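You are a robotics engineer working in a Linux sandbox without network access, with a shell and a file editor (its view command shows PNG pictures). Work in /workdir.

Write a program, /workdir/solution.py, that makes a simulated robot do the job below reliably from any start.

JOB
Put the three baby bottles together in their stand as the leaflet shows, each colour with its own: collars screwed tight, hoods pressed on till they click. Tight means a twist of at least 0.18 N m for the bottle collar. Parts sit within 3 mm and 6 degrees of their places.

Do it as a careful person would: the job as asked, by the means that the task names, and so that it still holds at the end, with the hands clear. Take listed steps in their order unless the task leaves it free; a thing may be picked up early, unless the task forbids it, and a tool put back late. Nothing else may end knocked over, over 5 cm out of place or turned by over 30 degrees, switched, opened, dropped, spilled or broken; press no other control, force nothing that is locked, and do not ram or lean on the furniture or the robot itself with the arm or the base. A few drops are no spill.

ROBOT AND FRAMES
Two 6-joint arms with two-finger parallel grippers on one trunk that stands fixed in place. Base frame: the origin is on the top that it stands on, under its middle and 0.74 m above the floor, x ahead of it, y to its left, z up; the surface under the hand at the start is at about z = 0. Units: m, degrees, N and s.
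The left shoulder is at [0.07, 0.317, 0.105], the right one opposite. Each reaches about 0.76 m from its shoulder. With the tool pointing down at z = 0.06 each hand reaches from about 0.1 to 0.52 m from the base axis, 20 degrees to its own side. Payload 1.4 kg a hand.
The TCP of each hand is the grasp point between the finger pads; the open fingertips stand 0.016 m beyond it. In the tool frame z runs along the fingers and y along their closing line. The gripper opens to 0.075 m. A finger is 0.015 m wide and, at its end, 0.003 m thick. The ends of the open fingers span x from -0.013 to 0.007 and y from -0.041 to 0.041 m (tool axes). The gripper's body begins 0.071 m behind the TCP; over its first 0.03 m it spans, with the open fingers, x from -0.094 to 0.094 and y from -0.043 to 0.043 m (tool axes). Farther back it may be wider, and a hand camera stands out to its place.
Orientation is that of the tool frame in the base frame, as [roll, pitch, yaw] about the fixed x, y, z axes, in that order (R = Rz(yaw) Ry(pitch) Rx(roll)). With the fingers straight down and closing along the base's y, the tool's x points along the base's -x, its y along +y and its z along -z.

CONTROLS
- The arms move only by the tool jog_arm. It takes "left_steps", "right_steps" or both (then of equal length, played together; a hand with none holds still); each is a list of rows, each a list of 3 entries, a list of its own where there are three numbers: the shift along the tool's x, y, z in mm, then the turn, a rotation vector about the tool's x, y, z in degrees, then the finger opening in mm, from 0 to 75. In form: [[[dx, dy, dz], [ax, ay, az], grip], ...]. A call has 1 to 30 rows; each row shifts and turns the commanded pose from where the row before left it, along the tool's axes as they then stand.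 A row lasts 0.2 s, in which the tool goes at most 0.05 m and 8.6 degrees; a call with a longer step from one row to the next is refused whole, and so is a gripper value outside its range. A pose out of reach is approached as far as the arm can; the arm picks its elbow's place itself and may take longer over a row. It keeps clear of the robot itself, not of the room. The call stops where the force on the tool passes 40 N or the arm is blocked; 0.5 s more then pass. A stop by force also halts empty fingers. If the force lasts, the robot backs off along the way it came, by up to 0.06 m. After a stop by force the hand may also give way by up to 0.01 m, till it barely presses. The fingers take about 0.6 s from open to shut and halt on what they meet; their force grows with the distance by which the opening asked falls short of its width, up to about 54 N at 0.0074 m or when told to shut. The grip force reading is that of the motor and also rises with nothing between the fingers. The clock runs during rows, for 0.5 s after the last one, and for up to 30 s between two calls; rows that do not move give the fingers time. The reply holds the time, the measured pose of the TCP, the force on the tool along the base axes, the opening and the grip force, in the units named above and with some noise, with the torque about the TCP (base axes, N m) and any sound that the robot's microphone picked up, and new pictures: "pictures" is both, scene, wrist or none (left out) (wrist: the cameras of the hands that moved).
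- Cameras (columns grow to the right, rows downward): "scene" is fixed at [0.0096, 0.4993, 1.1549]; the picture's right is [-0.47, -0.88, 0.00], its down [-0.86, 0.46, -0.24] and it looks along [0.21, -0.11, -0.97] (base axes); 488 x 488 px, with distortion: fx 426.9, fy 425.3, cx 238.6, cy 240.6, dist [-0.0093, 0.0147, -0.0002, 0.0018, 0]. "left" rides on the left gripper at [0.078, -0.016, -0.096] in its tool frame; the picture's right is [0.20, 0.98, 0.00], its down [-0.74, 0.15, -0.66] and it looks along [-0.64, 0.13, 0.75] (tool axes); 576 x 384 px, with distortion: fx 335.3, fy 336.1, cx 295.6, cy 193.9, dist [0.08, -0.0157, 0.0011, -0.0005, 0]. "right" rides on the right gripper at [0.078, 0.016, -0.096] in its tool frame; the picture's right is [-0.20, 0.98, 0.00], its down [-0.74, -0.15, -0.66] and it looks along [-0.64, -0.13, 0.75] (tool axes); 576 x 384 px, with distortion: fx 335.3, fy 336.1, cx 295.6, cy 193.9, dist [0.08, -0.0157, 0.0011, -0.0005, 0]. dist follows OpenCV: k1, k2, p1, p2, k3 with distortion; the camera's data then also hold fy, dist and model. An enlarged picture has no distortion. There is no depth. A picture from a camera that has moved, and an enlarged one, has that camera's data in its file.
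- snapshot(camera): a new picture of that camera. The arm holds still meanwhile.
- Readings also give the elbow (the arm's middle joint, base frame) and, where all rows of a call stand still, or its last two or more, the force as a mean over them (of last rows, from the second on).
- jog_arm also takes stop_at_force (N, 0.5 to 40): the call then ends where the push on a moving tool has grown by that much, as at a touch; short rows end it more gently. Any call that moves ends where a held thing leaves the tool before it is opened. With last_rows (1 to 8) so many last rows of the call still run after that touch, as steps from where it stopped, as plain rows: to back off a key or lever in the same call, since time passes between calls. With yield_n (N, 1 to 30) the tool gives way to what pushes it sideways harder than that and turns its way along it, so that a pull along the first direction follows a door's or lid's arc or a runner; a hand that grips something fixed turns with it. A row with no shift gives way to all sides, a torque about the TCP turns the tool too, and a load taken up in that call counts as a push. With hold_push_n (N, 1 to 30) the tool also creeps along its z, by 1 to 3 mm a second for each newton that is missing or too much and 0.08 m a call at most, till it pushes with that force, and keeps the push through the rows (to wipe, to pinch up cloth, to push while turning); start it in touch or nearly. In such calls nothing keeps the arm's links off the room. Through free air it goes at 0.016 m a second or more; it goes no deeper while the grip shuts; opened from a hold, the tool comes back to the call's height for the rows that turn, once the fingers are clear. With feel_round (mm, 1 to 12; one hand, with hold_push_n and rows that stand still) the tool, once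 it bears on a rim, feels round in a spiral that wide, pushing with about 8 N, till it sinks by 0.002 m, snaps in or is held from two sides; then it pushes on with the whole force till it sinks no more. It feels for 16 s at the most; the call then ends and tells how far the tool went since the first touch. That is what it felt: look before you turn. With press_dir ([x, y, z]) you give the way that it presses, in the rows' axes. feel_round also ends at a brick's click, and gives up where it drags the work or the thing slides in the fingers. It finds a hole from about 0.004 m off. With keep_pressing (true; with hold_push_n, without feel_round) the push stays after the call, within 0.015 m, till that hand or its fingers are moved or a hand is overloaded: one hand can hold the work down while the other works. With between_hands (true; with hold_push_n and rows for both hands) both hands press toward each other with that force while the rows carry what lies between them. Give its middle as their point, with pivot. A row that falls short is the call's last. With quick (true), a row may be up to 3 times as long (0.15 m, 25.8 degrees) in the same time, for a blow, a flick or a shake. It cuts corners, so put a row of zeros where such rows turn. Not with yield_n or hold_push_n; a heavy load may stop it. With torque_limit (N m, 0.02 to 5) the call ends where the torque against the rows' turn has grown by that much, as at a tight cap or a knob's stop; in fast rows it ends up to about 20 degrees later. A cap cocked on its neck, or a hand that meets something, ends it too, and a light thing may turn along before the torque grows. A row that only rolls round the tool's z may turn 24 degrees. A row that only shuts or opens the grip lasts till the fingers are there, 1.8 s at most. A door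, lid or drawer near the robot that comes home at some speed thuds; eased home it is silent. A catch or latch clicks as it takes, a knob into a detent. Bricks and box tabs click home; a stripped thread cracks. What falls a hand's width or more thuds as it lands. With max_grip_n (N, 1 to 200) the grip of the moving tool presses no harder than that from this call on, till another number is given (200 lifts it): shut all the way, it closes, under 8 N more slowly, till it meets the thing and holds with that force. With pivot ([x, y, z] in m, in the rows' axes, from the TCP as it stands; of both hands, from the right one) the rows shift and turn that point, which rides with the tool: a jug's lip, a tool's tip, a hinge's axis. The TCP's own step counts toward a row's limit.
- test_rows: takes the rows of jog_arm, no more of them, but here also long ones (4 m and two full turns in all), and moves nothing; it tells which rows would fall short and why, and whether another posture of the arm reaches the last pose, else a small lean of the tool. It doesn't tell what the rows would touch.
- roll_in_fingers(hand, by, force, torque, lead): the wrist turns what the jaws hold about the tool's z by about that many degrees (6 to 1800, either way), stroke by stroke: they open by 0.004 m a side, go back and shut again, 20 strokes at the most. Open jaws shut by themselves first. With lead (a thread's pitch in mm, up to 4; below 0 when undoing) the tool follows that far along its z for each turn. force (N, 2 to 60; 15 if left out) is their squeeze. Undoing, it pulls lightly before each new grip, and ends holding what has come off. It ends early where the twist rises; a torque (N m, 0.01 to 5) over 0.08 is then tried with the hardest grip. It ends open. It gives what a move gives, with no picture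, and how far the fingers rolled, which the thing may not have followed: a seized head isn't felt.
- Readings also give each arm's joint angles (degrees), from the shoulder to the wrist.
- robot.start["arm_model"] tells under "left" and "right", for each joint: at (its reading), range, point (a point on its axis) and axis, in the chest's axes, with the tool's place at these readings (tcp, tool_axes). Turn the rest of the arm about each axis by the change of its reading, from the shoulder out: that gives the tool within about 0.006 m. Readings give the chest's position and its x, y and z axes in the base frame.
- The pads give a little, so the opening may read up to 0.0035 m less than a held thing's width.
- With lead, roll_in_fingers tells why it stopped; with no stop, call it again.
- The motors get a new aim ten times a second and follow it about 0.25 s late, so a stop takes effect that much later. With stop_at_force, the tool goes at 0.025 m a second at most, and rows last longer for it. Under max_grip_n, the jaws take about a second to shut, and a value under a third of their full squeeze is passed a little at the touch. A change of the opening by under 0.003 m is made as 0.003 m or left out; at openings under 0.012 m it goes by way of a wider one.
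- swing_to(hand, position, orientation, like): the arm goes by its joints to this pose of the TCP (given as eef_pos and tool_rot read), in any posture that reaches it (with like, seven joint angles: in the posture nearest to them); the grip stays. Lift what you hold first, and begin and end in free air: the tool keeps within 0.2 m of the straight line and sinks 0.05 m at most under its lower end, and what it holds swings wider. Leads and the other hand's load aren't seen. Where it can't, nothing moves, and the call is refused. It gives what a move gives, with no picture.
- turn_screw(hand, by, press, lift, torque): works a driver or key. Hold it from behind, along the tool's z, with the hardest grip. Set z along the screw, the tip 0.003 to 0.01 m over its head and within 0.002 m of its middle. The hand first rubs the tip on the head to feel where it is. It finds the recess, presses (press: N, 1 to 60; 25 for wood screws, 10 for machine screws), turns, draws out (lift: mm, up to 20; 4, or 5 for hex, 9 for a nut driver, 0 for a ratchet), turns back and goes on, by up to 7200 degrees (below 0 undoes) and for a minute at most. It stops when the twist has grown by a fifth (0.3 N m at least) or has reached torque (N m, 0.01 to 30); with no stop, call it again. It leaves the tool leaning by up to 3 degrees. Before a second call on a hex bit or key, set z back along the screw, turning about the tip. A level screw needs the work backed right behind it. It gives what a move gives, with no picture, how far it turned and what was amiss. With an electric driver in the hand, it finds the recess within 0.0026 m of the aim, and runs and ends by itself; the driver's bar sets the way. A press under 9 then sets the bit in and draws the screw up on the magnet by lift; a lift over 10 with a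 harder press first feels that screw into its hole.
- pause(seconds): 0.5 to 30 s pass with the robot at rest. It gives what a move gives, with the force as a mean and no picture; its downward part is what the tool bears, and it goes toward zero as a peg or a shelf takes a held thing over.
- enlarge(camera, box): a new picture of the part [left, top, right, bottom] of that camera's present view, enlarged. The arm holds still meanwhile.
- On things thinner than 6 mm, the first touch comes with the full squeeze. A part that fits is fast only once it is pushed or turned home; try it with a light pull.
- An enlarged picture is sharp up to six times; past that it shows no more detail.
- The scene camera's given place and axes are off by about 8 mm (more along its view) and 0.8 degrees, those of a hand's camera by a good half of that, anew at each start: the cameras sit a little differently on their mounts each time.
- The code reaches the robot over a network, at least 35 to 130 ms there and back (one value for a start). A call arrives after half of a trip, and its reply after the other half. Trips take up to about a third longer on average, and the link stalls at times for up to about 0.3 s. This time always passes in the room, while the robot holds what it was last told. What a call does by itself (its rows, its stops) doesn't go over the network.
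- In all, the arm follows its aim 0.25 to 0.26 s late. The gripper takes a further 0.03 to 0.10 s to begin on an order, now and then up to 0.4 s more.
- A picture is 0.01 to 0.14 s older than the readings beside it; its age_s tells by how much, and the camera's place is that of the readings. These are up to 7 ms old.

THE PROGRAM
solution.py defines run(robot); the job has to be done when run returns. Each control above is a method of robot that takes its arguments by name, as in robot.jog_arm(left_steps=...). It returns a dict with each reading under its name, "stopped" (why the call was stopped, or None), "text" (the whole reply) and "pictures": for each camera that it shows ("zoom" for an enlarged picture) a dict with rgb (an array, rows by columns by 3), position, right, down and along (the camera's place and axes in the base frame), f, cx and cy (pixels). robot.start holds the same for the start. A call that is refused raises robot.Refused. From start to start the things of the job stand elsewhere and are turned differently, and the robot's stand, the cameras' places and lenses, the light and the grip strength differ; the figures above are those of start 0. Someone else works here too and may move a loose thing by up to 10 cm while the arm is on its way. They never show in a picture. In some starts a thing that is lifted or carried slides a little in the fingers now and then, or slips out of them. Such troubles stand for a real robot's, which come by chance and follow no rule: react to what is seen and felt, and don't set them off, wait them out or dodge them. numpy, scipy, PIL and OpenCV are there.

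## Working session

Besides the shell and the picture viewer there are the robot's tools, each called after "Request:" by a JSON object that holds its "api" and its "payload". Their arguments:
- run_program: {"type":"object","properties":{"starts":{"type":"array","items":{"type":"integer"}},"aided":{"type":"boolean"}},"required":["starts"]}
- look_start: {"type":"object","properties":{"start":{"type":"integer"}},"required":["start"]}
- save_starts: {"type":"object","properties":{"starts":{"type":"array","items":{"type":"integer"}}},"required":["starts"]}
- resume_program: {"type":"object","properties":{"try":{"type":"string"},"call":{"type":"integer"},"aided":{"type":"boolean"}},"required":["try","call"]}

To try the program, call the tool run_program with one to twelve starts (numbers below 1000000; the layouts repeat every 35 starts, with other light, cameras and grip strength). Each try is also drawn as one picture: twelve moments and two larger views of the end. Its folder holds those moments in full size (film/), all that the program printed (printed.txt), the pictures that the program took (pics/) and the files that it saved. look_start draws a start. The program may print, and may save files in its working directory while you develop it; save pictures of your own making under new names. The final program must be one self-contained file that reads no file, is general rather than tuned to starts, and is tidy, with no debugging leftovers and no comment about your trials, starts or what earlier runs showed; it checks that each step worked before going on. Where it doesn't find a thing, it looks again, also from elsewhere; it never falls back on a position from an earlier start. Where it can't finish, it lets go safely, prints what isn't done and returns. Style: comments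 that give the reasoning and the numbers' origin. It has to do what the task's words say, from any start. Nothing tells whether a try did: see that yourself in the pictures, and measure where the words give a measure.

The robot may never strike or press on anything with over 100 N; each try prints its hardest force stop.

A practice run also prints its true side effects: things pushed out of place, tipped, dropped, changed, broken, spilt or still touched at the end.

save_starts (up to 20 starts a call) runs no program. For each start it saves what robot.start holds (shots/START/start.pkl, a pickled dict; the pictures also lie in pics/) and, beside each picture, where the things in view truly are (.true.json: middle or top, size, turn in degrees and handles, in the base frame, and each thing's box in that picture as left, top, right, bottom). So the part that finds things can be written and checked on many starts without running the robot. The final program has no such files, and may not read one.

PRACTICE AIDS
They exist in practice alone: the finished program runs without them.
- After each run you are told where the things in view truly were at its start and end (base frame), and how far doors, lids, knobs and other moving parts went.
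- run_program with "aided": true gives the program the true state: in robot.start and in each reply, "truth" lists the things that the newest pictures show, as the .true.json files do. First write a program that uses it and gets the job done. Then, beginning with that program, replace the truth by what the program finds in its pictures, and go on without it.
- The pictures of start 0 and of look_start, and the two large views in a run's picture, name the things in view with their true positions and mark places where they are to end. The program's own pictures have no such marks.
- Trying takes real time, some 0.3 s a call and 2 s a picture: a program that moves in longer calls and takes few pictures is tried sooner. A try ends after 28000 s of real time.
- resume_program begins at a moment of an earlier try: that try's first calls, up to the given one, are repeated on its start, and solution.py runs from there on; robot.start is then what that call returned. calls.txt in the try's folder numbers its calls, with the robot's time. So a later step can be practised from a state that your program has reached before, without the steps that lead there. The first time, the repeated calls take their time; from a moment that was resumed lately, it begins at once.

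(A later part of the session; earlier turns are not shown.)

```bash
cd /workdir; cat src/10_kin.py src/15_parts.py src/17_hand.py src/18_faults.py
```

```text
# ------------------------------------------------------------------------------ kinematics
# Lengths and ranges are those of robot.start["arm_model"], with the angles counted so that
# both arms are alike: R = Rz(q0) Ry(q1 + q2 + q3) Rx(q4) Rz(q5).

BASE = {"left": np.array([.06, .3, 0]), "right": np.array([.06, -.3, 0])}
SHOULDER_OUT, SHOULDER_UP = .02, .105
UPPER_ARM, FOREARM, FOREARM_BEND, WRIST = .264, .25226, rad(13.76), .074
TCP = np.array([.044, 0, .1663])                    # from the wrist point, in tool axes
LOWEST = {"left": rad([-173, -88, 2, -88, -88, -118]), "right": rad([-148, -88, 2, -88, -88, -118])}
HIGHEST = {"left": rad([148, 118, 175, 88, 88, 118]), "right": rad([173, 118, 175, 88, 88, 118])}


def chain(foot, q):
    """A point on each joint's axis, the six axes and the tool's axes, for any stack of postures."""
    q = np.asarray(q)
    heading = about(2, q[..., 0])
    pitch = q[..., 1] + q[..., 2] + q[..., 3]
    points = [foot + 0 * q[..., :3], foot + heading @ [SHOULDER_OUT, 0, SHOULDER_UP]]
    for length, lean in ((UPPER_ARM, q[..., 1]), (FOREARM, q[..., 1] + q[..., 2] - FOREARM_BEND),
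                         (WRIST, pitch)):
        points.append(points[-1] + length * (heading @ about(1, lean))[..., 2])
    wrist = heading @ about(1, pitch)
    R = wrist @ about(0, q[..., 4]) @ about(2, q[..., 5])
    axes = [heading[..., 2]] + 3 * [heading[..., 1]] + [wrist[..., 0], R[..., 2]]
    return np.stack(points + points[-1:], -2), np.stack(axes, -2), R


def forward(foot, q):
    points, _, R = chain(foot, q)
    return points[..., 5, :] + R @ TCP, R


def inverse(foot, p, R):
    """The elbow-up posture for a tool pose; NaN where the wrist is out of reach."""
    w = p - R @ TCP - foot
    heading = np.arctan2(w[..., 1], w[..., 0])
    M = about(2, -heading) @ R
    pitch = np.arctan2(M[..., 0, 2], M[..., 2, 2]) % (2 * np.pi)
    r = np.hypot(w[..., 0], w[..., 1]) - SHOULDER_OUT - WRIST * np.sin(pitch)
    z = w[..., 2] - SHOULDER_UP - WRIST * np.cos(pitch)
    c = (r * r + z * z - UPPER_ARM ** 2 - FOREARM ** 2) / (2 * UPPER_ARM * FOREARM)
    bend = np.where(abs(c) < 1, np.arccos(np.clip(c, -1, 1)), np.nan)
    lean = np.arctan2(r, z) - np.arctan2(FOREARM * np.sin(bend), UPPER_ARM + FOREARM * c)
    elbow = bend + FOREARM_BEND
    return np.stack([heading, lean, elbow, pitch - lean - elbow,
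                     -np.arcsin(np.clip(M[..., 1, 2], -1, 1)),
                     np.arctan2(M[..., 1, 0], M[..., 1, 1])], -1)


def jacobian(foot, q, point):
    """How far a point that rides on the tool shifts (last axis) per turn of each joint."""
    points, axes, _ = chain(foot, q)
    return np.cross(axes, point[..., None, :] - points)


def weight_torque(q):
    """Torque of the arm's weight on each joint. The masses (kg) are rough ones for an arm of
    this size: they only give the sag its shape, its amount is fitted."""
    points, axes, R = chain(0, q)
    middles = (points[..., 1:5, :] + points[..., 2:, :]) / 2
    middles = np.concatenate([middles, (points[..., 5, :] + R @ [.005, 0, .07])[..., None, :]], -2)
    weights = -9.81 * np.array([1.47, .98, .47, .4, .7])
    carried = np.triu(np.ones((6, 6)))[:, 1:] * weights
    lever = carried @ middles - carried.sum(1)[:, None] * points
    return np.sum(axes * np.cross(lever, UP), -1)


# ------------------------------------------------------------------------------ the parts
# Every part is a solid of revolution. OUTLINE: (radius, height) in mm up its opaque skin,
# measured on enlarged pictures. BULK: cylinders (radius, from, to) in mm that enclose it.
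# A part's place is the middle of its foot, its axis points to its top.

OUTLINE = {
    "bottle": [(26, 54.7), (26, 82.6)],              # the rest of it is clear plastic
    "vent": [(0, 0), (3, 0), (4, 1), (4, 47.3), (15, 66.8), (15, 71), (18.4, 71), (18.4, 79.3),
             (8.6, 79.3), (8.6, 83), (0, 83)],
    "teat": [(0, 0), (18.5, 0), (18.5, 2.5), (13.8, 2.5), (13.8, 10.2), (12.9, 13), (6.4, 20.6),
             (5.2, 24), (6.2, 31.5), (5.6, 33.8), (3, 36.6), (0, 37)],
    "collar": [(20, 0), (25.4, 0), (26.1, 1.2), (26.1, 18.8), (25.5, 19.4), (22.3, 19.4), (22.5, 25.7),
               (21.6, 26.7), (14.5, 26.7), (14.5, 24.7), (20, 24.7), (20, 0)],
    "hood": [(0, 45), (23, 45), (23, 0), (25.8, 0), (25.8, 40.7), (19.8, 46.6), (0, 46.6)],
    "ring": [(26.5, 0), (31, 0), (31, 23), (27.7, 23), (26.5, 21.4), (26.5, 0)]}
# A bottle's clear wall pales what lies behind it, so it counts as hiding that.
COVER = {**OUTLINE, "bottle": [(0, 0), (25.5, 0), (26, 85), (18.5, 98), (18.5, 110), (0, 110)]}
PRINTED = {"bottle": [(25.75, 15.4), (25.75, 27.8), (25.75, 40.2)]}       # the measuring lines
BULK = {"bottle": [(26, 0, 92), (19, 92, 110)], "vent": [(4.5, 0, 50), (11, 50, 61), (18.5, 61, 83)],
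        "teat": [(18.5, 0, 2.5), (14, 0, 17), (6.5, 17, 37)], "collar": [(26.1, 0, 27)],
        "hood": [(26, 0, 47)], "ring": [(31, -8, 23)]}
MIDDLE = {"bottle": .0687, "vent": .062, "teat": .01, "collar": .013, "hood": .023, "ring": .012}    # of what shows
LYING = {"vent": 78, "teat": 113}                   # tilt of those that rest on their flange and their tip
COLOURS = ("green", "pink", "yellow")
KINDS = {"pink": ("ring", "bottle", "collar", "hood"), "green": ("ring", "bottle", "collar", "hood"),
         "yellow": ("ring", "bottle", "collar", "hood"), "blue": ("vent",), "beige": ("teat",)}
PEG_TOP, PEG_RADIUS, PEG_PITCH = .044, .0085, .105  # the three drying pegs on one of the boards
BOARD = .008                                        # thickness of the boards and the stand's plate


class Thing:
    """A part in some frame: the base's, a camera's, or the tool's if an arm is its holder."""

    def __init__(self, kind, colour, place, axis, dent=0 * UP):
        self.kind, self.colour, self.place, self.axis = kind, colour, place, axis
        self.dent = dent                            # a grip flattens rubber along this, by its length squared
        self.holder, self.seated = None, False
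        self.credit = 0                             # grows with each sighting, drops with each miss
        self.best = 0                               # its best score in any picture
        self.sense = 0                              # evidence that it is this way round
        self.rested = False                         # whether the filter knows that it touches the table

    def __str__(self):
        return f"{self.colour} {self.kind}"

    def at(self, height):
        return self.place + height * self.axis

    def middle(self):
        return self.at(MIDDLE[self.kind])

    def axes(self):
        return (np.eye(3) - np.outer(self.dent, self.dent)) @ frame(self.axis)

    def state(self):
        return np.r_[self.place, self.axis]

    def nudge(self, change):
        self.place, self.axis = self.place + change[:3], unit(self.axis + change[3:])

    def carried(self, p, R):
        """The same part, seen from outside a frame that stands at p, R."""
        return Thing(self.kind, self.colour, p + R @ self.place, R @ self.axis, R @ self.dent)

    def within(self, p, R):
        return self.carried(-R.T @ p, R.T)

    def reversed(self):
        return Thing(self.kind, self.colour, self.at(2 * MIDDLE[self.kind]), -self.axis)

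    def lowest(self):
        """Radius and height of the rim that comes nearest the table, and that rim's lowest z."""
        r, h = np.array(COVER[self.kind]).T / 1000
        z = self.place[2] + h * self.axis[2] - r * np.hypot(*self.axis[:2])
        return r[z.argmin()], h[z.argmin()], z.min()

    def spread(self, shift, tilt):
        """Covariance of the state for these likely shifts (m) and tilts (rad) about the middle."""
        lever = np.vstack([-MIDDLE[self.kind] * np.eye(3), np.eye(3)])
        covariance = lever @ (tilt ** 2 * (np.eye(3) - np.outer(self.axis, self.axis)) + 1e-8 * np.eye(3)) @ lever.T
        covariance[:3, :3] += np.diag(np.square(shift) * np.ones(3))
        return covariance


# ------------------------------------------------------------------------------ the hand's shape

# Sections through a finger in mm, from its outline in the hand's pictures: z, least and most x,
# and how far its inner and outer face lie beyond half the opening.
FINGER = np.array([(16, -5.1, 6, 0, 2.7), (9.4, -11.7, 6, 0, 3.9), (-10.9, -30.2, 6.1, .9, 7.5),
                   (-48.6, -66.2, 6, 3.6, 23.3), (-57, -90, 7, 3, 27)])


def finger_pieces():
    """A finger as two convex wedges."""
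    corners = np.array([[(x1, y0, z), (x1, y1, z), (x0, y0, z), (x0, min(y0 + 3, y1), z)]
                        for z, x0, x1, y0, y1 in FINGER]) / 1000
    return [ConvexHull(piece.reshape(-1, 3)) for piece in (corners[:3], corners[2:])]


def finger_balls():
    balls = []
    for z in (14.5, 10.5, 5, -2, -10, -20, -33, -48):
        x0, x1, y0, y1 = (np.interp(-z, -FINGER[:, 0], FINGER[:, i]) for i in (1, 2, 3, 4))
        r = (y1 - y0) / 2
        count = int((x1 - x0 - 2 * r) / max(5, 1.5 * r)) + 2
        balls += [(x, y0 + r, z, r) for x in np.linspace(x0 + r, x1 - r, count)]
    return np.array(balls) / 1000


FINGER_PIECES, FINGER_BALLS = finger_pieces(), finger_balls()
OPEN = .075


def behind_fingers(eye, points, opening):
    """Which of the points the fingers hide from the eye; all in tool axes."""
    hidden = np.zeros(len(points), bool)
    for flip in ([1, 1, 1], [1, -1, 1]):
        for piece in FINGER_PIECES:
            normals, offsets = piece.equations[:, :3], piece.equations[:, 3] - .0008
            outside = normals @ (eye * flip - [0, opening / 2, 0]) + offsets
            rate = ((points - eye) * flip) @ normals.T
            cross = -outside / np.where(rate == 0, 1e-12, rate)
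            enter, leave = np.where(rate < 0, cross, 0).max(1), np.where(rate >= 0, cross, 1).min(1)
            hidden |= enter < np.minimum(leave, 1)
    return hidden


def part_balls(part):
    return np.array([(*part.at(h / 1000), 1.1 * r / 1000) for r, low, high in BULK[part.kind]
                     for h in np.linspace(low + r / 2, high - r / 2, int((high - low) / max(r, 12)) + 1)])


def hand_balls(side, opening, load=None):
    """Fingers, body, camera stalk and whatever is held (a Thing in tool axes): rows x, y, z, r."""
    y = .016 if side == "right" else -.016
    finger = FINGER_BALLS + [0, opening / 2, 0, 0]
    balls = [finger, finger * [1, -1, 1, 1],
             [(x, s * .028, -.075, .018) for x in (-.078, -.044, -.01) for s in (-1, 0, 1)],
             [(-.044, 0, z, .045) for z in (-.11, -.14, -.17)],
             [(.082, y, -.1, .019), (.055, y / 2, -.11, .016), (.025, 0, -.115, .018)]]
    return np.concatenate(balls + ([part_balls(load)] if load else []))


# ------------------------------------------------------------------------------ the arms' faults
# What separates an arm's readings from the truth, and the size to expect of each: the joints'
# zero offsets, their sag per N m, half their play, a rest that wanders as the posture changes,
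# the shift and turn of the camera's mount, and a shift of the whole arm.

OFFSET, SAG, PLAY, WANDER, MOUNT_SHIFT, MOUNT_TURN, FOOT = (
    slice(a, b) for a, b in ((0, 6), (6, 12), (12, 18), (18, 24), (24, 27), (27, 30), (30, 33)))
FAULT_SPREAD = np.r_[rad([.5, .5, .5, 2.3, 2, 2.2]), rad([1e-3, .05, .07, .3, 1, 1e-3]), rad([.05] + [.03] * 5),
                     rad([.07, .07, .07, .12, .12, .12]), [.005] * 3, rad([.5] * 3), [.003] * 3]
USUAL_PLAY = rad([.11] + [.02] * 5)


def joint_error(motors, slack, faults):
    return (faults[..., OFFSET] + faults[..., SAG] * weight_torque(motors)
            + faults[..., PLAY] * slack + faults[..., WANDER])


def fault_covariance():
    """The readings put the TCP within a few mm although the wrist is degrees off: so, with the
    tool upright in the middle of the arm's range, the shift makes up for the joints' errors."""
    middle = np.array([.34, 0, .13])
    q = inverse(0, middle, about(1, np.pi))
    mixing = np.diag(FAULT_SPREAD)
    mixing[FOOT] -= jacobian(0, q, middle).T @ (mixing[OFFSET] + weight_torque(q)[:, None] * mixing[SAG])
    return mixing @ mixing.T
```

```bash
cd /workdir; cat src/20_sight.py
```

```text
# ------------------------------------------------------------------------------ pictures
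# Colours are told by their tint, log(R/G) and log(B/G), taken against that of the wooden top, so
# that neither the light nor a camera's cast matters. Of the tint's two parts, `cold` runs from
# pink to green and `deep` from blue over grey and wood to yellow.

GRIPPER_ROW = 335                                   # from this row on the hand sees its own body


def tint(rgb):
    light = np.log(rgb + 4)
    return light[..., [0, 2]] - light[..., 1:2]


def blur(image, width):
    return cv2.GaussianBlur(image.astype(np.float32), (0, 0), width)


def sample(image, at):
    at = at.astype(np.float32)
    return cv2.remap(image, at[..., 0], at[..., 1], cv2.INTER_LINEAR, borderMode=cv2.BORDER_REPLICATE)


def wood_tint(views):
    """The commonest of the brownish tints."""
    pixels = np.concatenate([blur(view.rgb, 1.5)[::3, ::3].reshape(-1, 3) for view in views])
    counts, reds, blues = np.histogram2d(*tint(pixels[pixels[:, 1] > 50]).T, 120, [[0, .6], [-.8, -.2]])
    i, j = np.unravel_index(blur(counts, 4).argmax(), counts.shape)
    return np.float32([reds[i] + .0025, blues[j] + .0025])


def undistorted(picture):
    """The picture as a plain pinhole camera would take it, and which of its pixels are real."""
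    lens = np.array([[picture["f"], 0, picture["cx"]], [0, picture["fy"], picture["cy"]], [0, 0, 1]])
    plain = lens.copy()
    plain[1, 1] = picture["f"]
    maps = cv2.initUndistortRectifyMap(lens, np.array(picture["dist"], float), None, plain,
                                       picture["rgb"].shape[1::-1], cv2.CV_32FC1)
    real = cv2.remap(np.ones(maps[0].shape, np.uint8), *maps, cv2.INTER_NEAREST)
    real[GRIPPER_ROW:] = 0
    return (cv2.remap(picture["rgb"], *maps, cv2.INTER_CUBIC, borderMode=cv2.BORDER_REPLICATE),
            cv2.erode(real, np.ones((7, 7)), borderValue=0))


class View:
    """A hand camera's picture, with the arm's readings at that moment."""

    def __init__(self, arm, picture):
        self.arm, self.motors, self.slack, self.opening = arm, arm.motors, arm.slack.copy(), arm.opening
        self.f, self.centre = picture["f"], np.array([picture["cx"], picture["cy"]])
        self.rgb, self.real = undistorted(picture)

    def developed(self):
        """A copy that also tells how much each pixel looks like each of the parts' colours."""
        view = copy(self)
        view.develop()
        return view

    def develop(self):
        self.image = blur(self.rgb, .7)
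        red, blue = np.moveaxis(tint(self.image) - self.arm.wood, -1, 0)
        self.cold, self.deep = cold, deep = -.87 * red - .48 * blue, .48 * red - .87 * blue
        self.fingers = self.finger_mask()
        lit = ramp(self.image.max(2), 18, 35)
        # A teat is only 0.02 to 0.05 colder than the wood and the boards, so their level is taken locally.
        smooth, level = blur(cold, 1.8), np.zeros((96, 144), np.float32)
        small, usable = smooth[::4, ::4], ((self.image[..., 1] > 50) & ~self.fingers)[::4, ::4]
        for band in (.03, .02, .012, .012):
            plain = usable & (small - level < band) & (level - small < .02 + band / 3)
            level = blur(small * plain, 8) / (blur(plain, 8) + 1e-3)
        above = smooth - cv2.resize(level, cold.shape[::-1])
        self.likeness = {name: (lit * like).astype(np.float32) for name, like in {
            "green": ramp(cold - .6 * np.maximum(deep, 0), .1, .45) * ramp(deep, -.6, -.45),
            "pink": ramp(-cold, .08, .32),
            "yellow": ramp(deep, .2, .6) * ramp(cold, .03, .15),
            "blue": ramp(-deep, .38, .58) * ramp(cold, 0, .05) * ramp(-cold, -.45, -.3),
            "beige": ramp(above, .005, .024) * ramp(-above, -.14, -.09) * ramp(deep, -.24, -.14)
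            * ramp(-deep, -.4, -.28)}.items()}

    def finger_mask(self):
        place, axes = self.arm.camera()
        mask = np.zeros_like(self.real)
        for flip in ([1, 1, 1], [1, -1, 1]):
            for piece in FINGER_PIECES:
                corners = self.pixel(((piece.points + [0, self.opening / 2, 0]) * flip - place) @ axes)
                cv2.fillConvexPoly(mask, cv2.convexHull(corners.round().astype(np.int32)), 1)
        return cv2.dilate(mask, np.ones((7, 7))) >= self.real

    def pose(self, faults=None):
        """The camera's true place and axes, for one set of faults or a stack of them."""
        arm = self.arm
        faults = arm.faults if faults is None else faults
        p, R = forward(arm.foot(faults), self.motors + joint_error(self.motors, self.slack, faults))
        place, axes = arm.camera(faults)
        return p + apply(R, place), R @ axes

    def pixel(self, points):
        return points[..., :2] / np.maximum(points[..., 2:], .01) * self.f + self.centre

    def ray(self, pixels):
        return np.concatenate([(pixels - self.centre) / self.f, np.ones(pixels.shape[:-1] + (1,))], -1)

    def covers(self, pixels):
        return sample(self.real, pixels[None])[0] > 0

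    def hidden(self, points):
        place, axes = self.arm.camera()
        return behind_fingers(place, points @ axes.T + place, self.opening)


# ------------------------------------------------------------------------------ fitting a part to a picture
# Here things are given in the camera's frame. A part's edges are of three sorts: its RIM against
# the background, a CREASE between two of its faces, and a printed LINE.

RIM, CREASE, LINE = range(3)
GOOD = .5                                           # share of edges that must match; true fits get 0.7 to 1
Edges = namedtuple("Edges", "points pixels normals lengths sorts share")
Sighting = namedtuple("Sighting", "thing covariance score share")


def cast(thing, rays, outlines=OUTLINE):
    """Depth at which each ray meets the part's skin from outside (inf if not), and which piece of it."""
    inward = np.linalg.inv(thing.axes())
    (ox, oy, oz), (dx, dy, dz) = -inward @ thing.place, inward @ rays.T
    outline = np.array(outlines[thing.kind])[..., None] / 1000
    (r0, h0), (r1, h1) = outline[:-1].swapaxes(0, 1), outline[1:].swapaxes(0, 1)
    h1 = np.where(h0 == h1, h0 + 1e-5, h1)          # a flat face is a very blunt cone
    slope = (r1 - r0) / (h1 - h0)
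    apex = r0 + slope * (oz - h0)
    a, b = dx * dx + dy * dy - (slope * dz) ** 2, ox * dx + oy * dy - apex * slope * dz
    with np.errstate(all="ignore"):
        t = (-b - np.sign(h1 - h0) * np.sqrt(b * b - a * (ox * ox + oy * oy - apex * apex))) / a
        h = oz + t * dz
        t = np.where(((h - h0) * (h - h1) <= 0) & (t > 0), t, np.inf)
    return t.min(0), t.argmin(0)


def edges_of(view, thing, others):
    """Points on the edges that the part shows, past the fingers and the other things."""
    axes = thing.axes()
    eye, outline = np.linalg.solve(axes, -thing.place), np.array(OUTLINE[thing.kind]) / 1000
    printed = np.array(PRINTED.get(thing.kind, [])).reshape(-1, 2) / 1000
    points, strokes = [], []                        # each point stands for a short stroke of its edge
    for r, h in [*np.unique(outline[outline[:, 0] > 0], axis=0), *printed]:
        count = int(r / .0005) + 6
        x, y = np.cos(np.arange(count) * 2 * np.pi / count), np.sin(np.arange(count) * 2 * np.pi / count)
        if thing.kind == "bottle":                  # its far side is too pale through the plastic
            x, y = np.array([x, y])[:, x * eye[0] + y * eye[1] > r]
        points.append(np.c_[r * x, r * y, h + 0 * x])
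        strokes.append(np.c_[-y, x, 0 * x] * 2 * np.pi * r / count)
    sorts = np.concatenate([np.full(len(p), LINE if i >= len(points) - len(printed) else RIM) for i, p in enumerate(points)])
    for (r0, h0), (r1, h1) in zip(outline, outline[1:]):
        grazing = (r0 + (r1 - r0) / (h1 - h0 + 1e-9) * (eye[2] - h0)) / (np.hypot(*eye[:2]) + 1e-9)
        count = int(np.hypot(r1 - r0, h1 - h0) / .0025) + 1
        for side in (1, -1) if abs(grazing) < 1 else ():
            out = about(2, np.arctan2(eye[1], eye[0]) + side * np.arccos(grazing))[:, 0]
            stroke = ((r1 - r0) * out + (h1 - h0) * UP) / count
            points.append(r0 * out + h0 * UP + (np.arange(count)[:, None] + .5) * stroke)
            strokes.append(np.tile(stroke, (count, 1)))
    points, strokes = thing.place + np.concatenate(points) @ axes.T, np.concatenate(strokes) @ axes.T
    sorts = np.r_[sorts, np.full(len(points) - len(sorts), RIM)]
    if not len(points):
        return Edges(*[np.zeros(0)] * 5, 0)
    pixels = view.pixel(points)
    along = view.pixel(points + strokes / 2) - view.pixel(points - strokes / 2)
    lengths, normals, depth = norm(along, axis=1), unit(along[:, ::-1] * [1, -1]), points[:, 2]

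    # A ray just on either side of each point tells what sort of edge it lies on, if any.
    aside = normals * np.maximum(.3, .00012 * view.f / depth)[:, None]
    reach, piece = (x.reshape(2, -1) for x in cast(thing, view.ray(np.r_[pixels - aside, pixels + aside])))
    hit, faces = np.isfinite(reach), unit(np.diff(outline, axis=0))
    normals[hit[1] & ~hit[0]] *= -1
    front = reach.min(0) > depth - .004
    rim = (hit[0] != hit[1]) & front & (sorts == RIM)
    crease = hit.all(0) & front & (reach.min(0) < depth + .004) & (sorts == RIM)
    crease &= ((faces[piece[0]] * faces[piece[1]]).sum(1) < .8) | (reach.max(0) > depth + .01)
    sorts[crease] = CREASE
    whole = lengths[rim].sum() + 1e-9
    if thing.kind == "bottle":                      # end on, hardly anything of it shows
        whole /= max(ramp(np.hypot(*unit(eye - MIDDLE["bottle"] * UP)[:2]), .2, .5), .01)
    keep = (rim | crease | (sorts == LINE) & ~hit.any(0)) & view.covers(pixels) & (depth > .02)
    keep[keep] = ~view.hidden(points[keep])
    for other in others:
        if keep.any() and angle_between(unit(other.middle()), unit(thing.middle())) < (
                .075 / norm(other.middle()) + .065 / norm(thing.middle())):
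            at = np.nonzero(keep)[0]
            beyond = cast(other, view.ray(pixels[at] + 3 * normals[at]))[0]
            keep[at] = cast(other, view.ray(pixels[at] - 2 * normals[at]), COVER)[0] > depth[at] - .002
            if other.colour == thing.colour:
                sorts[at[np.isfinite(beyond) & (sorts[at] == RIM)]] = CREASE
    return Edges(points[keep], pixels[keep], normals[keep], lengths[keep], sorts[keep], lengths[rim & keep].sum() / whole)


def edge_evidence(view, edges, colour, span, faint):
    """Along each edge point's normal: where the picture has edges, and how well they suit."""
    steps = np.arange(-span - 3, span + 3.1, .5)
    across, sorts = edges.normals[:, None, ::-1] * [1, -1], edges.sorts[:, None]
    at = edges.pixels[:, None] + steps[:, None] * edges.normals[:, None]

    def profile(image):
        return (sample(image, at - 1.5 * across) + sample(image, at) + sample(image, at + 1.5 * across)) / 3

    rgb, like = profile(view.image), profile(view.likeness[colour])
    change = norm(rgb[:, 7:-5] - rgb[:, 5:-7], axis=2)
    contrast = change / (rgb[:, 6:-6].mean(2) + 25)
    inside, outside = like[:, 1:-11], like[:, 11:-1]
    # A teat's edge against wood has a third of the contrast of the coloured parts' edges.
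    sharp = np.minimum(contrast / (.06 if colour == "beige" else .18), 1) * .8 + .2 * np.minimum(2 * contrast, 1)
    suits = np.where(sorts == RIM, np.maximum(inside - outside, np.maximum(.1 * inside, .45 * faint)) * sharp,
                     .6 * np.maximum(np.minimum(inside, outside), .6 * faint) * np.minimum(contrast / .2, 1))
    if (sorts == LINE).any():
        ink = profile(.6 * view.deep + .4 * view.cold if colour == "yellow" else view.cold) * (-1 if colour == "pink" else 1)
        ridge = ink[:, 6:-6] - np.maximum(ink[:, 1:-11], ink[:, 11:-1])
        suits, change = np.where(sorts == LINE, .8 * ramp(ridge, .01, .08), suits), np.where(sorts == LINE, ink[:, 6:-6], change)
    before, here, after = change[:, :-2], change[:, 1:-1], change[:, 2:]
    between = .25 * np.clip((before - after) / np.minimum(before - 2 * here + after, -1e-9), -1, 1)
    return steps[7:-7] + between, suits[:, 1:-1] * ((here >= after) & (here > before))


def edge_rates(view, edges, thing):
    """How far each edge point moves along its normal per change of the thing's state."""
    points, normals = edges.points, edges.normals
    pull = np.c_[normals, -(normals * points[:, :2]).sum(1) / points[:, 2]] * view.f / points[:, 2:]
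    return np.c_[pull, np.cross(np.cross(points - thing.place, pull), thing.axis)]


def best_shift(view, edges, colour, reach, faint):
    """The shift in the picture that puts the most of the part's colour just inside its rim."""
    rim = np.nonzero(edges.sorts == RIM)[0][::2]
    step = max(1.5, reach / 12)
    grid = np.stack(np.meshgrid(*2 * [np.arange(-12, 13) * step]), -1).reshape(-1, 1, 2)
    grid = grid[norm(grid[:, 0], axis=1) <= reach]

    def sides(image, wide):
        return [sample(image, edges.pixels[rim] + grid + way * wide * edges.normals[rim]) for way in (-1, 1)]

    gain = sum(np.subtract(*sides(view.likeness[colour], wide)) for wide in (1 + step / 2, 2 + 1.5 * step))
    if faint:
        inside, outside = sides(view.image, .5 + step / 2)
        gain += 2 * ramp(norm(inside - outside, axis=2) / (inside.mean(2) + 25), .03, .15)
    return grid[np.argmax(gain @ edges.lengths[rim] * (1 - .3 * (norm(grid[:, 0], axis=1) / reach) ** 2)), 0]


def fit(view, guess, covariance, others=(), faint=False):
    """Draw a guess with this covariance onto the picture's edges. None if too little of it shows.
    For a part whose tint is `faint`, any edge counts for something."""
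    thing = guess.carried(np.zeros(3), np.eye(3))
    scale = view.f / max(thing.middle()[2], .03)
    belief = np.linalg.inv(4 * covariance + guess.spread(.003, rad(4)))
    for stage, span in enumerate((0, 7, 5, 3.5, 2.5)):
        edges = edges_of(view, thing, others)
        if (edges.sorts == RIM).sum() < 8:
            return None
        rates = edge_rates(view, edges, thing)
        if stage == 0:
            doubt = np.sqrt(np.einsum("ij,jk,ik->i", rates, covariance, rates)[edges.sorts == RIM].mean())
            thing.place += np.r_[best_shift(view, edges, thing.colour, np.clip(3 * doubt, 4, 50), faint) / scale, 0]
            continue
        span *= max(1, scale / 1800)
        offsets, suits = edge_evidence(view, edges, thing.colour, round(span), faint)
        change = np.zeros(6)
        # Each point is drawn to the edges near it, and "near" narrows from round to round.
        for near in span * np.array([.6, .4, .3, .22]):
            off = offsets - (rates @ change)[:, None]
            pulls = suits * np.exp(-.5 * (off / near) ** 2)
            total = pulls.sum(1) + .15
            weights = np.minimum(edges.lengths, 4) / 12 / total / near ** 2      # one independent value in 12 px
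            information = rates.T @ (rates * (weights * pulls.sum(1))[:, None]) + belief
            change = np.linalg.solve(information, rates.T @ (weights * (pulls * offsets).sum(1))
                                     + belief @ (guess.state() - thing.state()))
        thing.nudge(change)
    matched = (np.minimum(2 * suits, 1) * (abs(off) < 1 + .0003 * scale)).max(1)
    counts = edges.lengths * np.array([1, .15, .3])[edges.sorts]
    # The outlines and the lens are good to about 0.2 mm across the view and 0.6 % along it;
    # the width of squeezed rubber tells little of its distance.
    floor = thing.spread(.0002 + .25 / scale, rad(.8))
    floor[:3, :3] += np.outer(thing.middle(), thing.middle()) * (.006 + .03 * thing.dent.any()) ** 2
    floor[3:, 3:] += np.outer(thing.axis, thing.axis)
    return Sighting(thing, np.linalg.inv(information) + floor, matched @ counts / counts.sum(), edges.share)


def silhouette(view, thing, step=2):
    """A grid of pixels round the part, and which of them it covers."""
    middle = thing.middle()
    reach = {"vent": .068, "teat": .033}.get(thing.kind, .042) * view.f * norm(middle) / middle[2] ** 2
    ticks = np.arange(-reach, reach, max(step, reach / 22))
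    grid = view.pixel(middle) + np.stack(np.meshgrid(ticks, ticks), -1)
    return grid, np.isfinite(cast(thing, view.ray(grid.reshape(-1, 2)))[0]).reshape(grid.shape[:2])


def tilted(tilt, count):
    """Axes at this tilt (degrees), spread evenly all round."""
    return list(about(2, 2 * np.pi * np.arange(count) / count) @ about(1, rad(tilt)) @ UP)


def resting_axes(kind, dropped):
    """The ways in which a part may lie about: upright, with one side up on a board's edge, on its
    side, or on its head."""
    axes = [UP] + tilted(18, 6 * (kind in ("teat", "collar", "hood")))
    if kind in ("bottle", "vent") or dropped and kind != "ring":
        axes += tilted(LYING.get(kind, 90), 16)
    return axes + [-UP] * (dropped and kind in ("vent", "collar", "hood"))


def overlap(view, thing, patch, centre=None):
    """Common share of a patch and a part's silhouette; given the patch's centre, the part is
    first moved onto it."""
    grid, covered = silhouette(view, thing)
    size, area = covered.sum() * (grid[0, 1, 0] - grid[0, 0, 0]) ** 2, patch.sum()
    if not .22 * size < area < 2.5 * size:
        return 0
    if centre is not None:
        shift = centre - grid[covered].mean(0)
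        grid, thing.place = grid + shift, thing.place + np.r_[shift * thing.middle()[2] / view.f, 0]
    common = sample(patch, grid)[covered].mean() * size
    return common / (size + area - common)


def evenness(view, thing):
    """Over a teat the tint varies by under 0.02; over print and patterned cloth, by 0.03 and more."""
    grid, covered = silhouette(view, thing)
    covered &= sample(np.uint8(view.fingers), grid) == 0
    return ramp(-sample(view.cold, grid)[covered].std(), -.05, -.02) if covered.any() else 0


def identify(view, patch, centre, colour, known, dropped):
    """The sighting that best accounts for a coloured patch, if any does."""
    (p, R), sightings = view.pose(), []
    ray = R @ view.ray(centre)
    spot = p - ray * p[2] / min(ray[2], -1e-3)
    faint = colour == "beige"                       # on wood, only a teat's lit side has a tint of its own
    for kind in KINDS[colour] if norm(spot - p) < .6 and -.1 < spot[0] < .8 else ():
        guesses = []
        for axis in resting_axes(kind, (colour, kind) in dropped):
            thing = Thing(kind, colour, np.zeros(3), axis)
            thing.place[2] = BOARD / 2 - thing.lowest()[2]
            thing.place += p + ray * (thing.middle()[2] - p[2]) / ray[2] - thing.middle()
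            thing = thing.within(p, R)
            guesses.append((overlap(view, thing, patch, centre) + .1 * (axis[2] > .99), thing))
        for common, thing in sorted(guesses, key=lambda guess: -guess[0])[:4]:
            spread = thing.spread(np.array([.003, .003, .012]), rad(8))
            sighting = common > (.25 if faint else .35) and fit(view, thing, spread, known, faint)
            if sighting and sighting.share > .6:
                common = overlap(view, sighting.thing, patch)
                common = common ** .3 * evenness(view, sighting.thing) if faint else common ** .5
                sightings.append((sighting.score * common, sighting))
    merit, sighting = max(sightings, key=lambda pair: pair[0], default=(0, None))
    return sighting if merit > GOOD else None


def discover(view, known, wanted, dropped):
    """Sightings of parts in the coloured patches that the known things do not account for."""
    found = []
    for colour in sorted({colour for colour, _ in wanted}):
        # A teat's patch is ragged, and streaks in the wood are as pale as it, though narrow.
        smooth, narrow, levels = (2.5, 7, (.55, .28)) if colour == "beige" else (1, 2, (.5,))
        like = blur(view.likeness[colour], smooth) * ~view.fingers
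        for level in levels:
            for thing in known + [sighting.thing for sighting in found]:
                if thing.colour == colour:
                    grid, covered = silhouette(view, thing)
                    for x, y in grid[covered]:
                        cv2.circle(like, (round(x), round(y)), int(grid[0, 1, 0] - grid[0, 0, 0]) + 3, 0, -1)
            patches = cv2.morphologyEx(np.uint8(like > level), cv2.MORPH_OPEN, np.ones((narrow, narrow)))
            _, labels, boxes, centres = cv2.connectedComponentsWithStats(patches)
            sightings = [identify(view, np.float32(labels == i), centres[i], colour, known, dropped)
                         for i in np.nonzero(boxes[:, cv2.CC_STAT_AREA] > 150)[0] if i]
            found += [sighting for sighting in sightings if sighting and (colour, sighting.thing.kind) in wanted]
    return found


def mount_misfit(views):
    """The fingers are the one dark thing that stays put in all of an arm's pictures. Returns a
    function of the faults: how far (px) their modelled outline lies from that dark patch's."""
    view = views[0]
    grey = np.percentile([v.rgb.mean(2) for v in views], 70, axis=0).astype(np.float32)
    low, high = cv2.erode(grey, np.ones((7, 7))), cv2.dilate(grey, np.ones((7, 7)))
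    dark = np.uint8(np.where(high > 1.7 * low, 2 * grey < low + high, grey < .55 * np.median(grey[:100])))
    dark = cv2.morphologyEx(dark, cv2.MORPH_CLOSE, np.ones((5, 5)))
    outside = blur(cv2.distanceTransform(1 - dark, cv2.DIST_L2, 0) - cv2.distanceTransform(dark, cv2.DIST_L2, 0), 1)
    z = np.r_[16, 16, np.arange(14, -40, -4)]
    x0, x1, y0, y1 = (np.interp(-z, -FINGER[:, 0], FINGER[:, i]) for i in (1, 2, 3, 4))
    ridges = np.r_[np.c_[x0, y0, z], np.c_[x1, y1, z]] / 1000 + [0, view.opening / 2, 0]
    ridges = np.r_[ridges, ridges * [1, -1, 1]]

    def misfit(faults):
        place, axes = view.arm.camera(faults)
        pixels = view.pixel((ridges - place) @ axes)
        return map_coordinates(outside, pixels.T[::-1], order=1, mode="nearest") * ramp(GRIPPER_ROW - pixels[:, 1], 0, 20)

    return misfit
```

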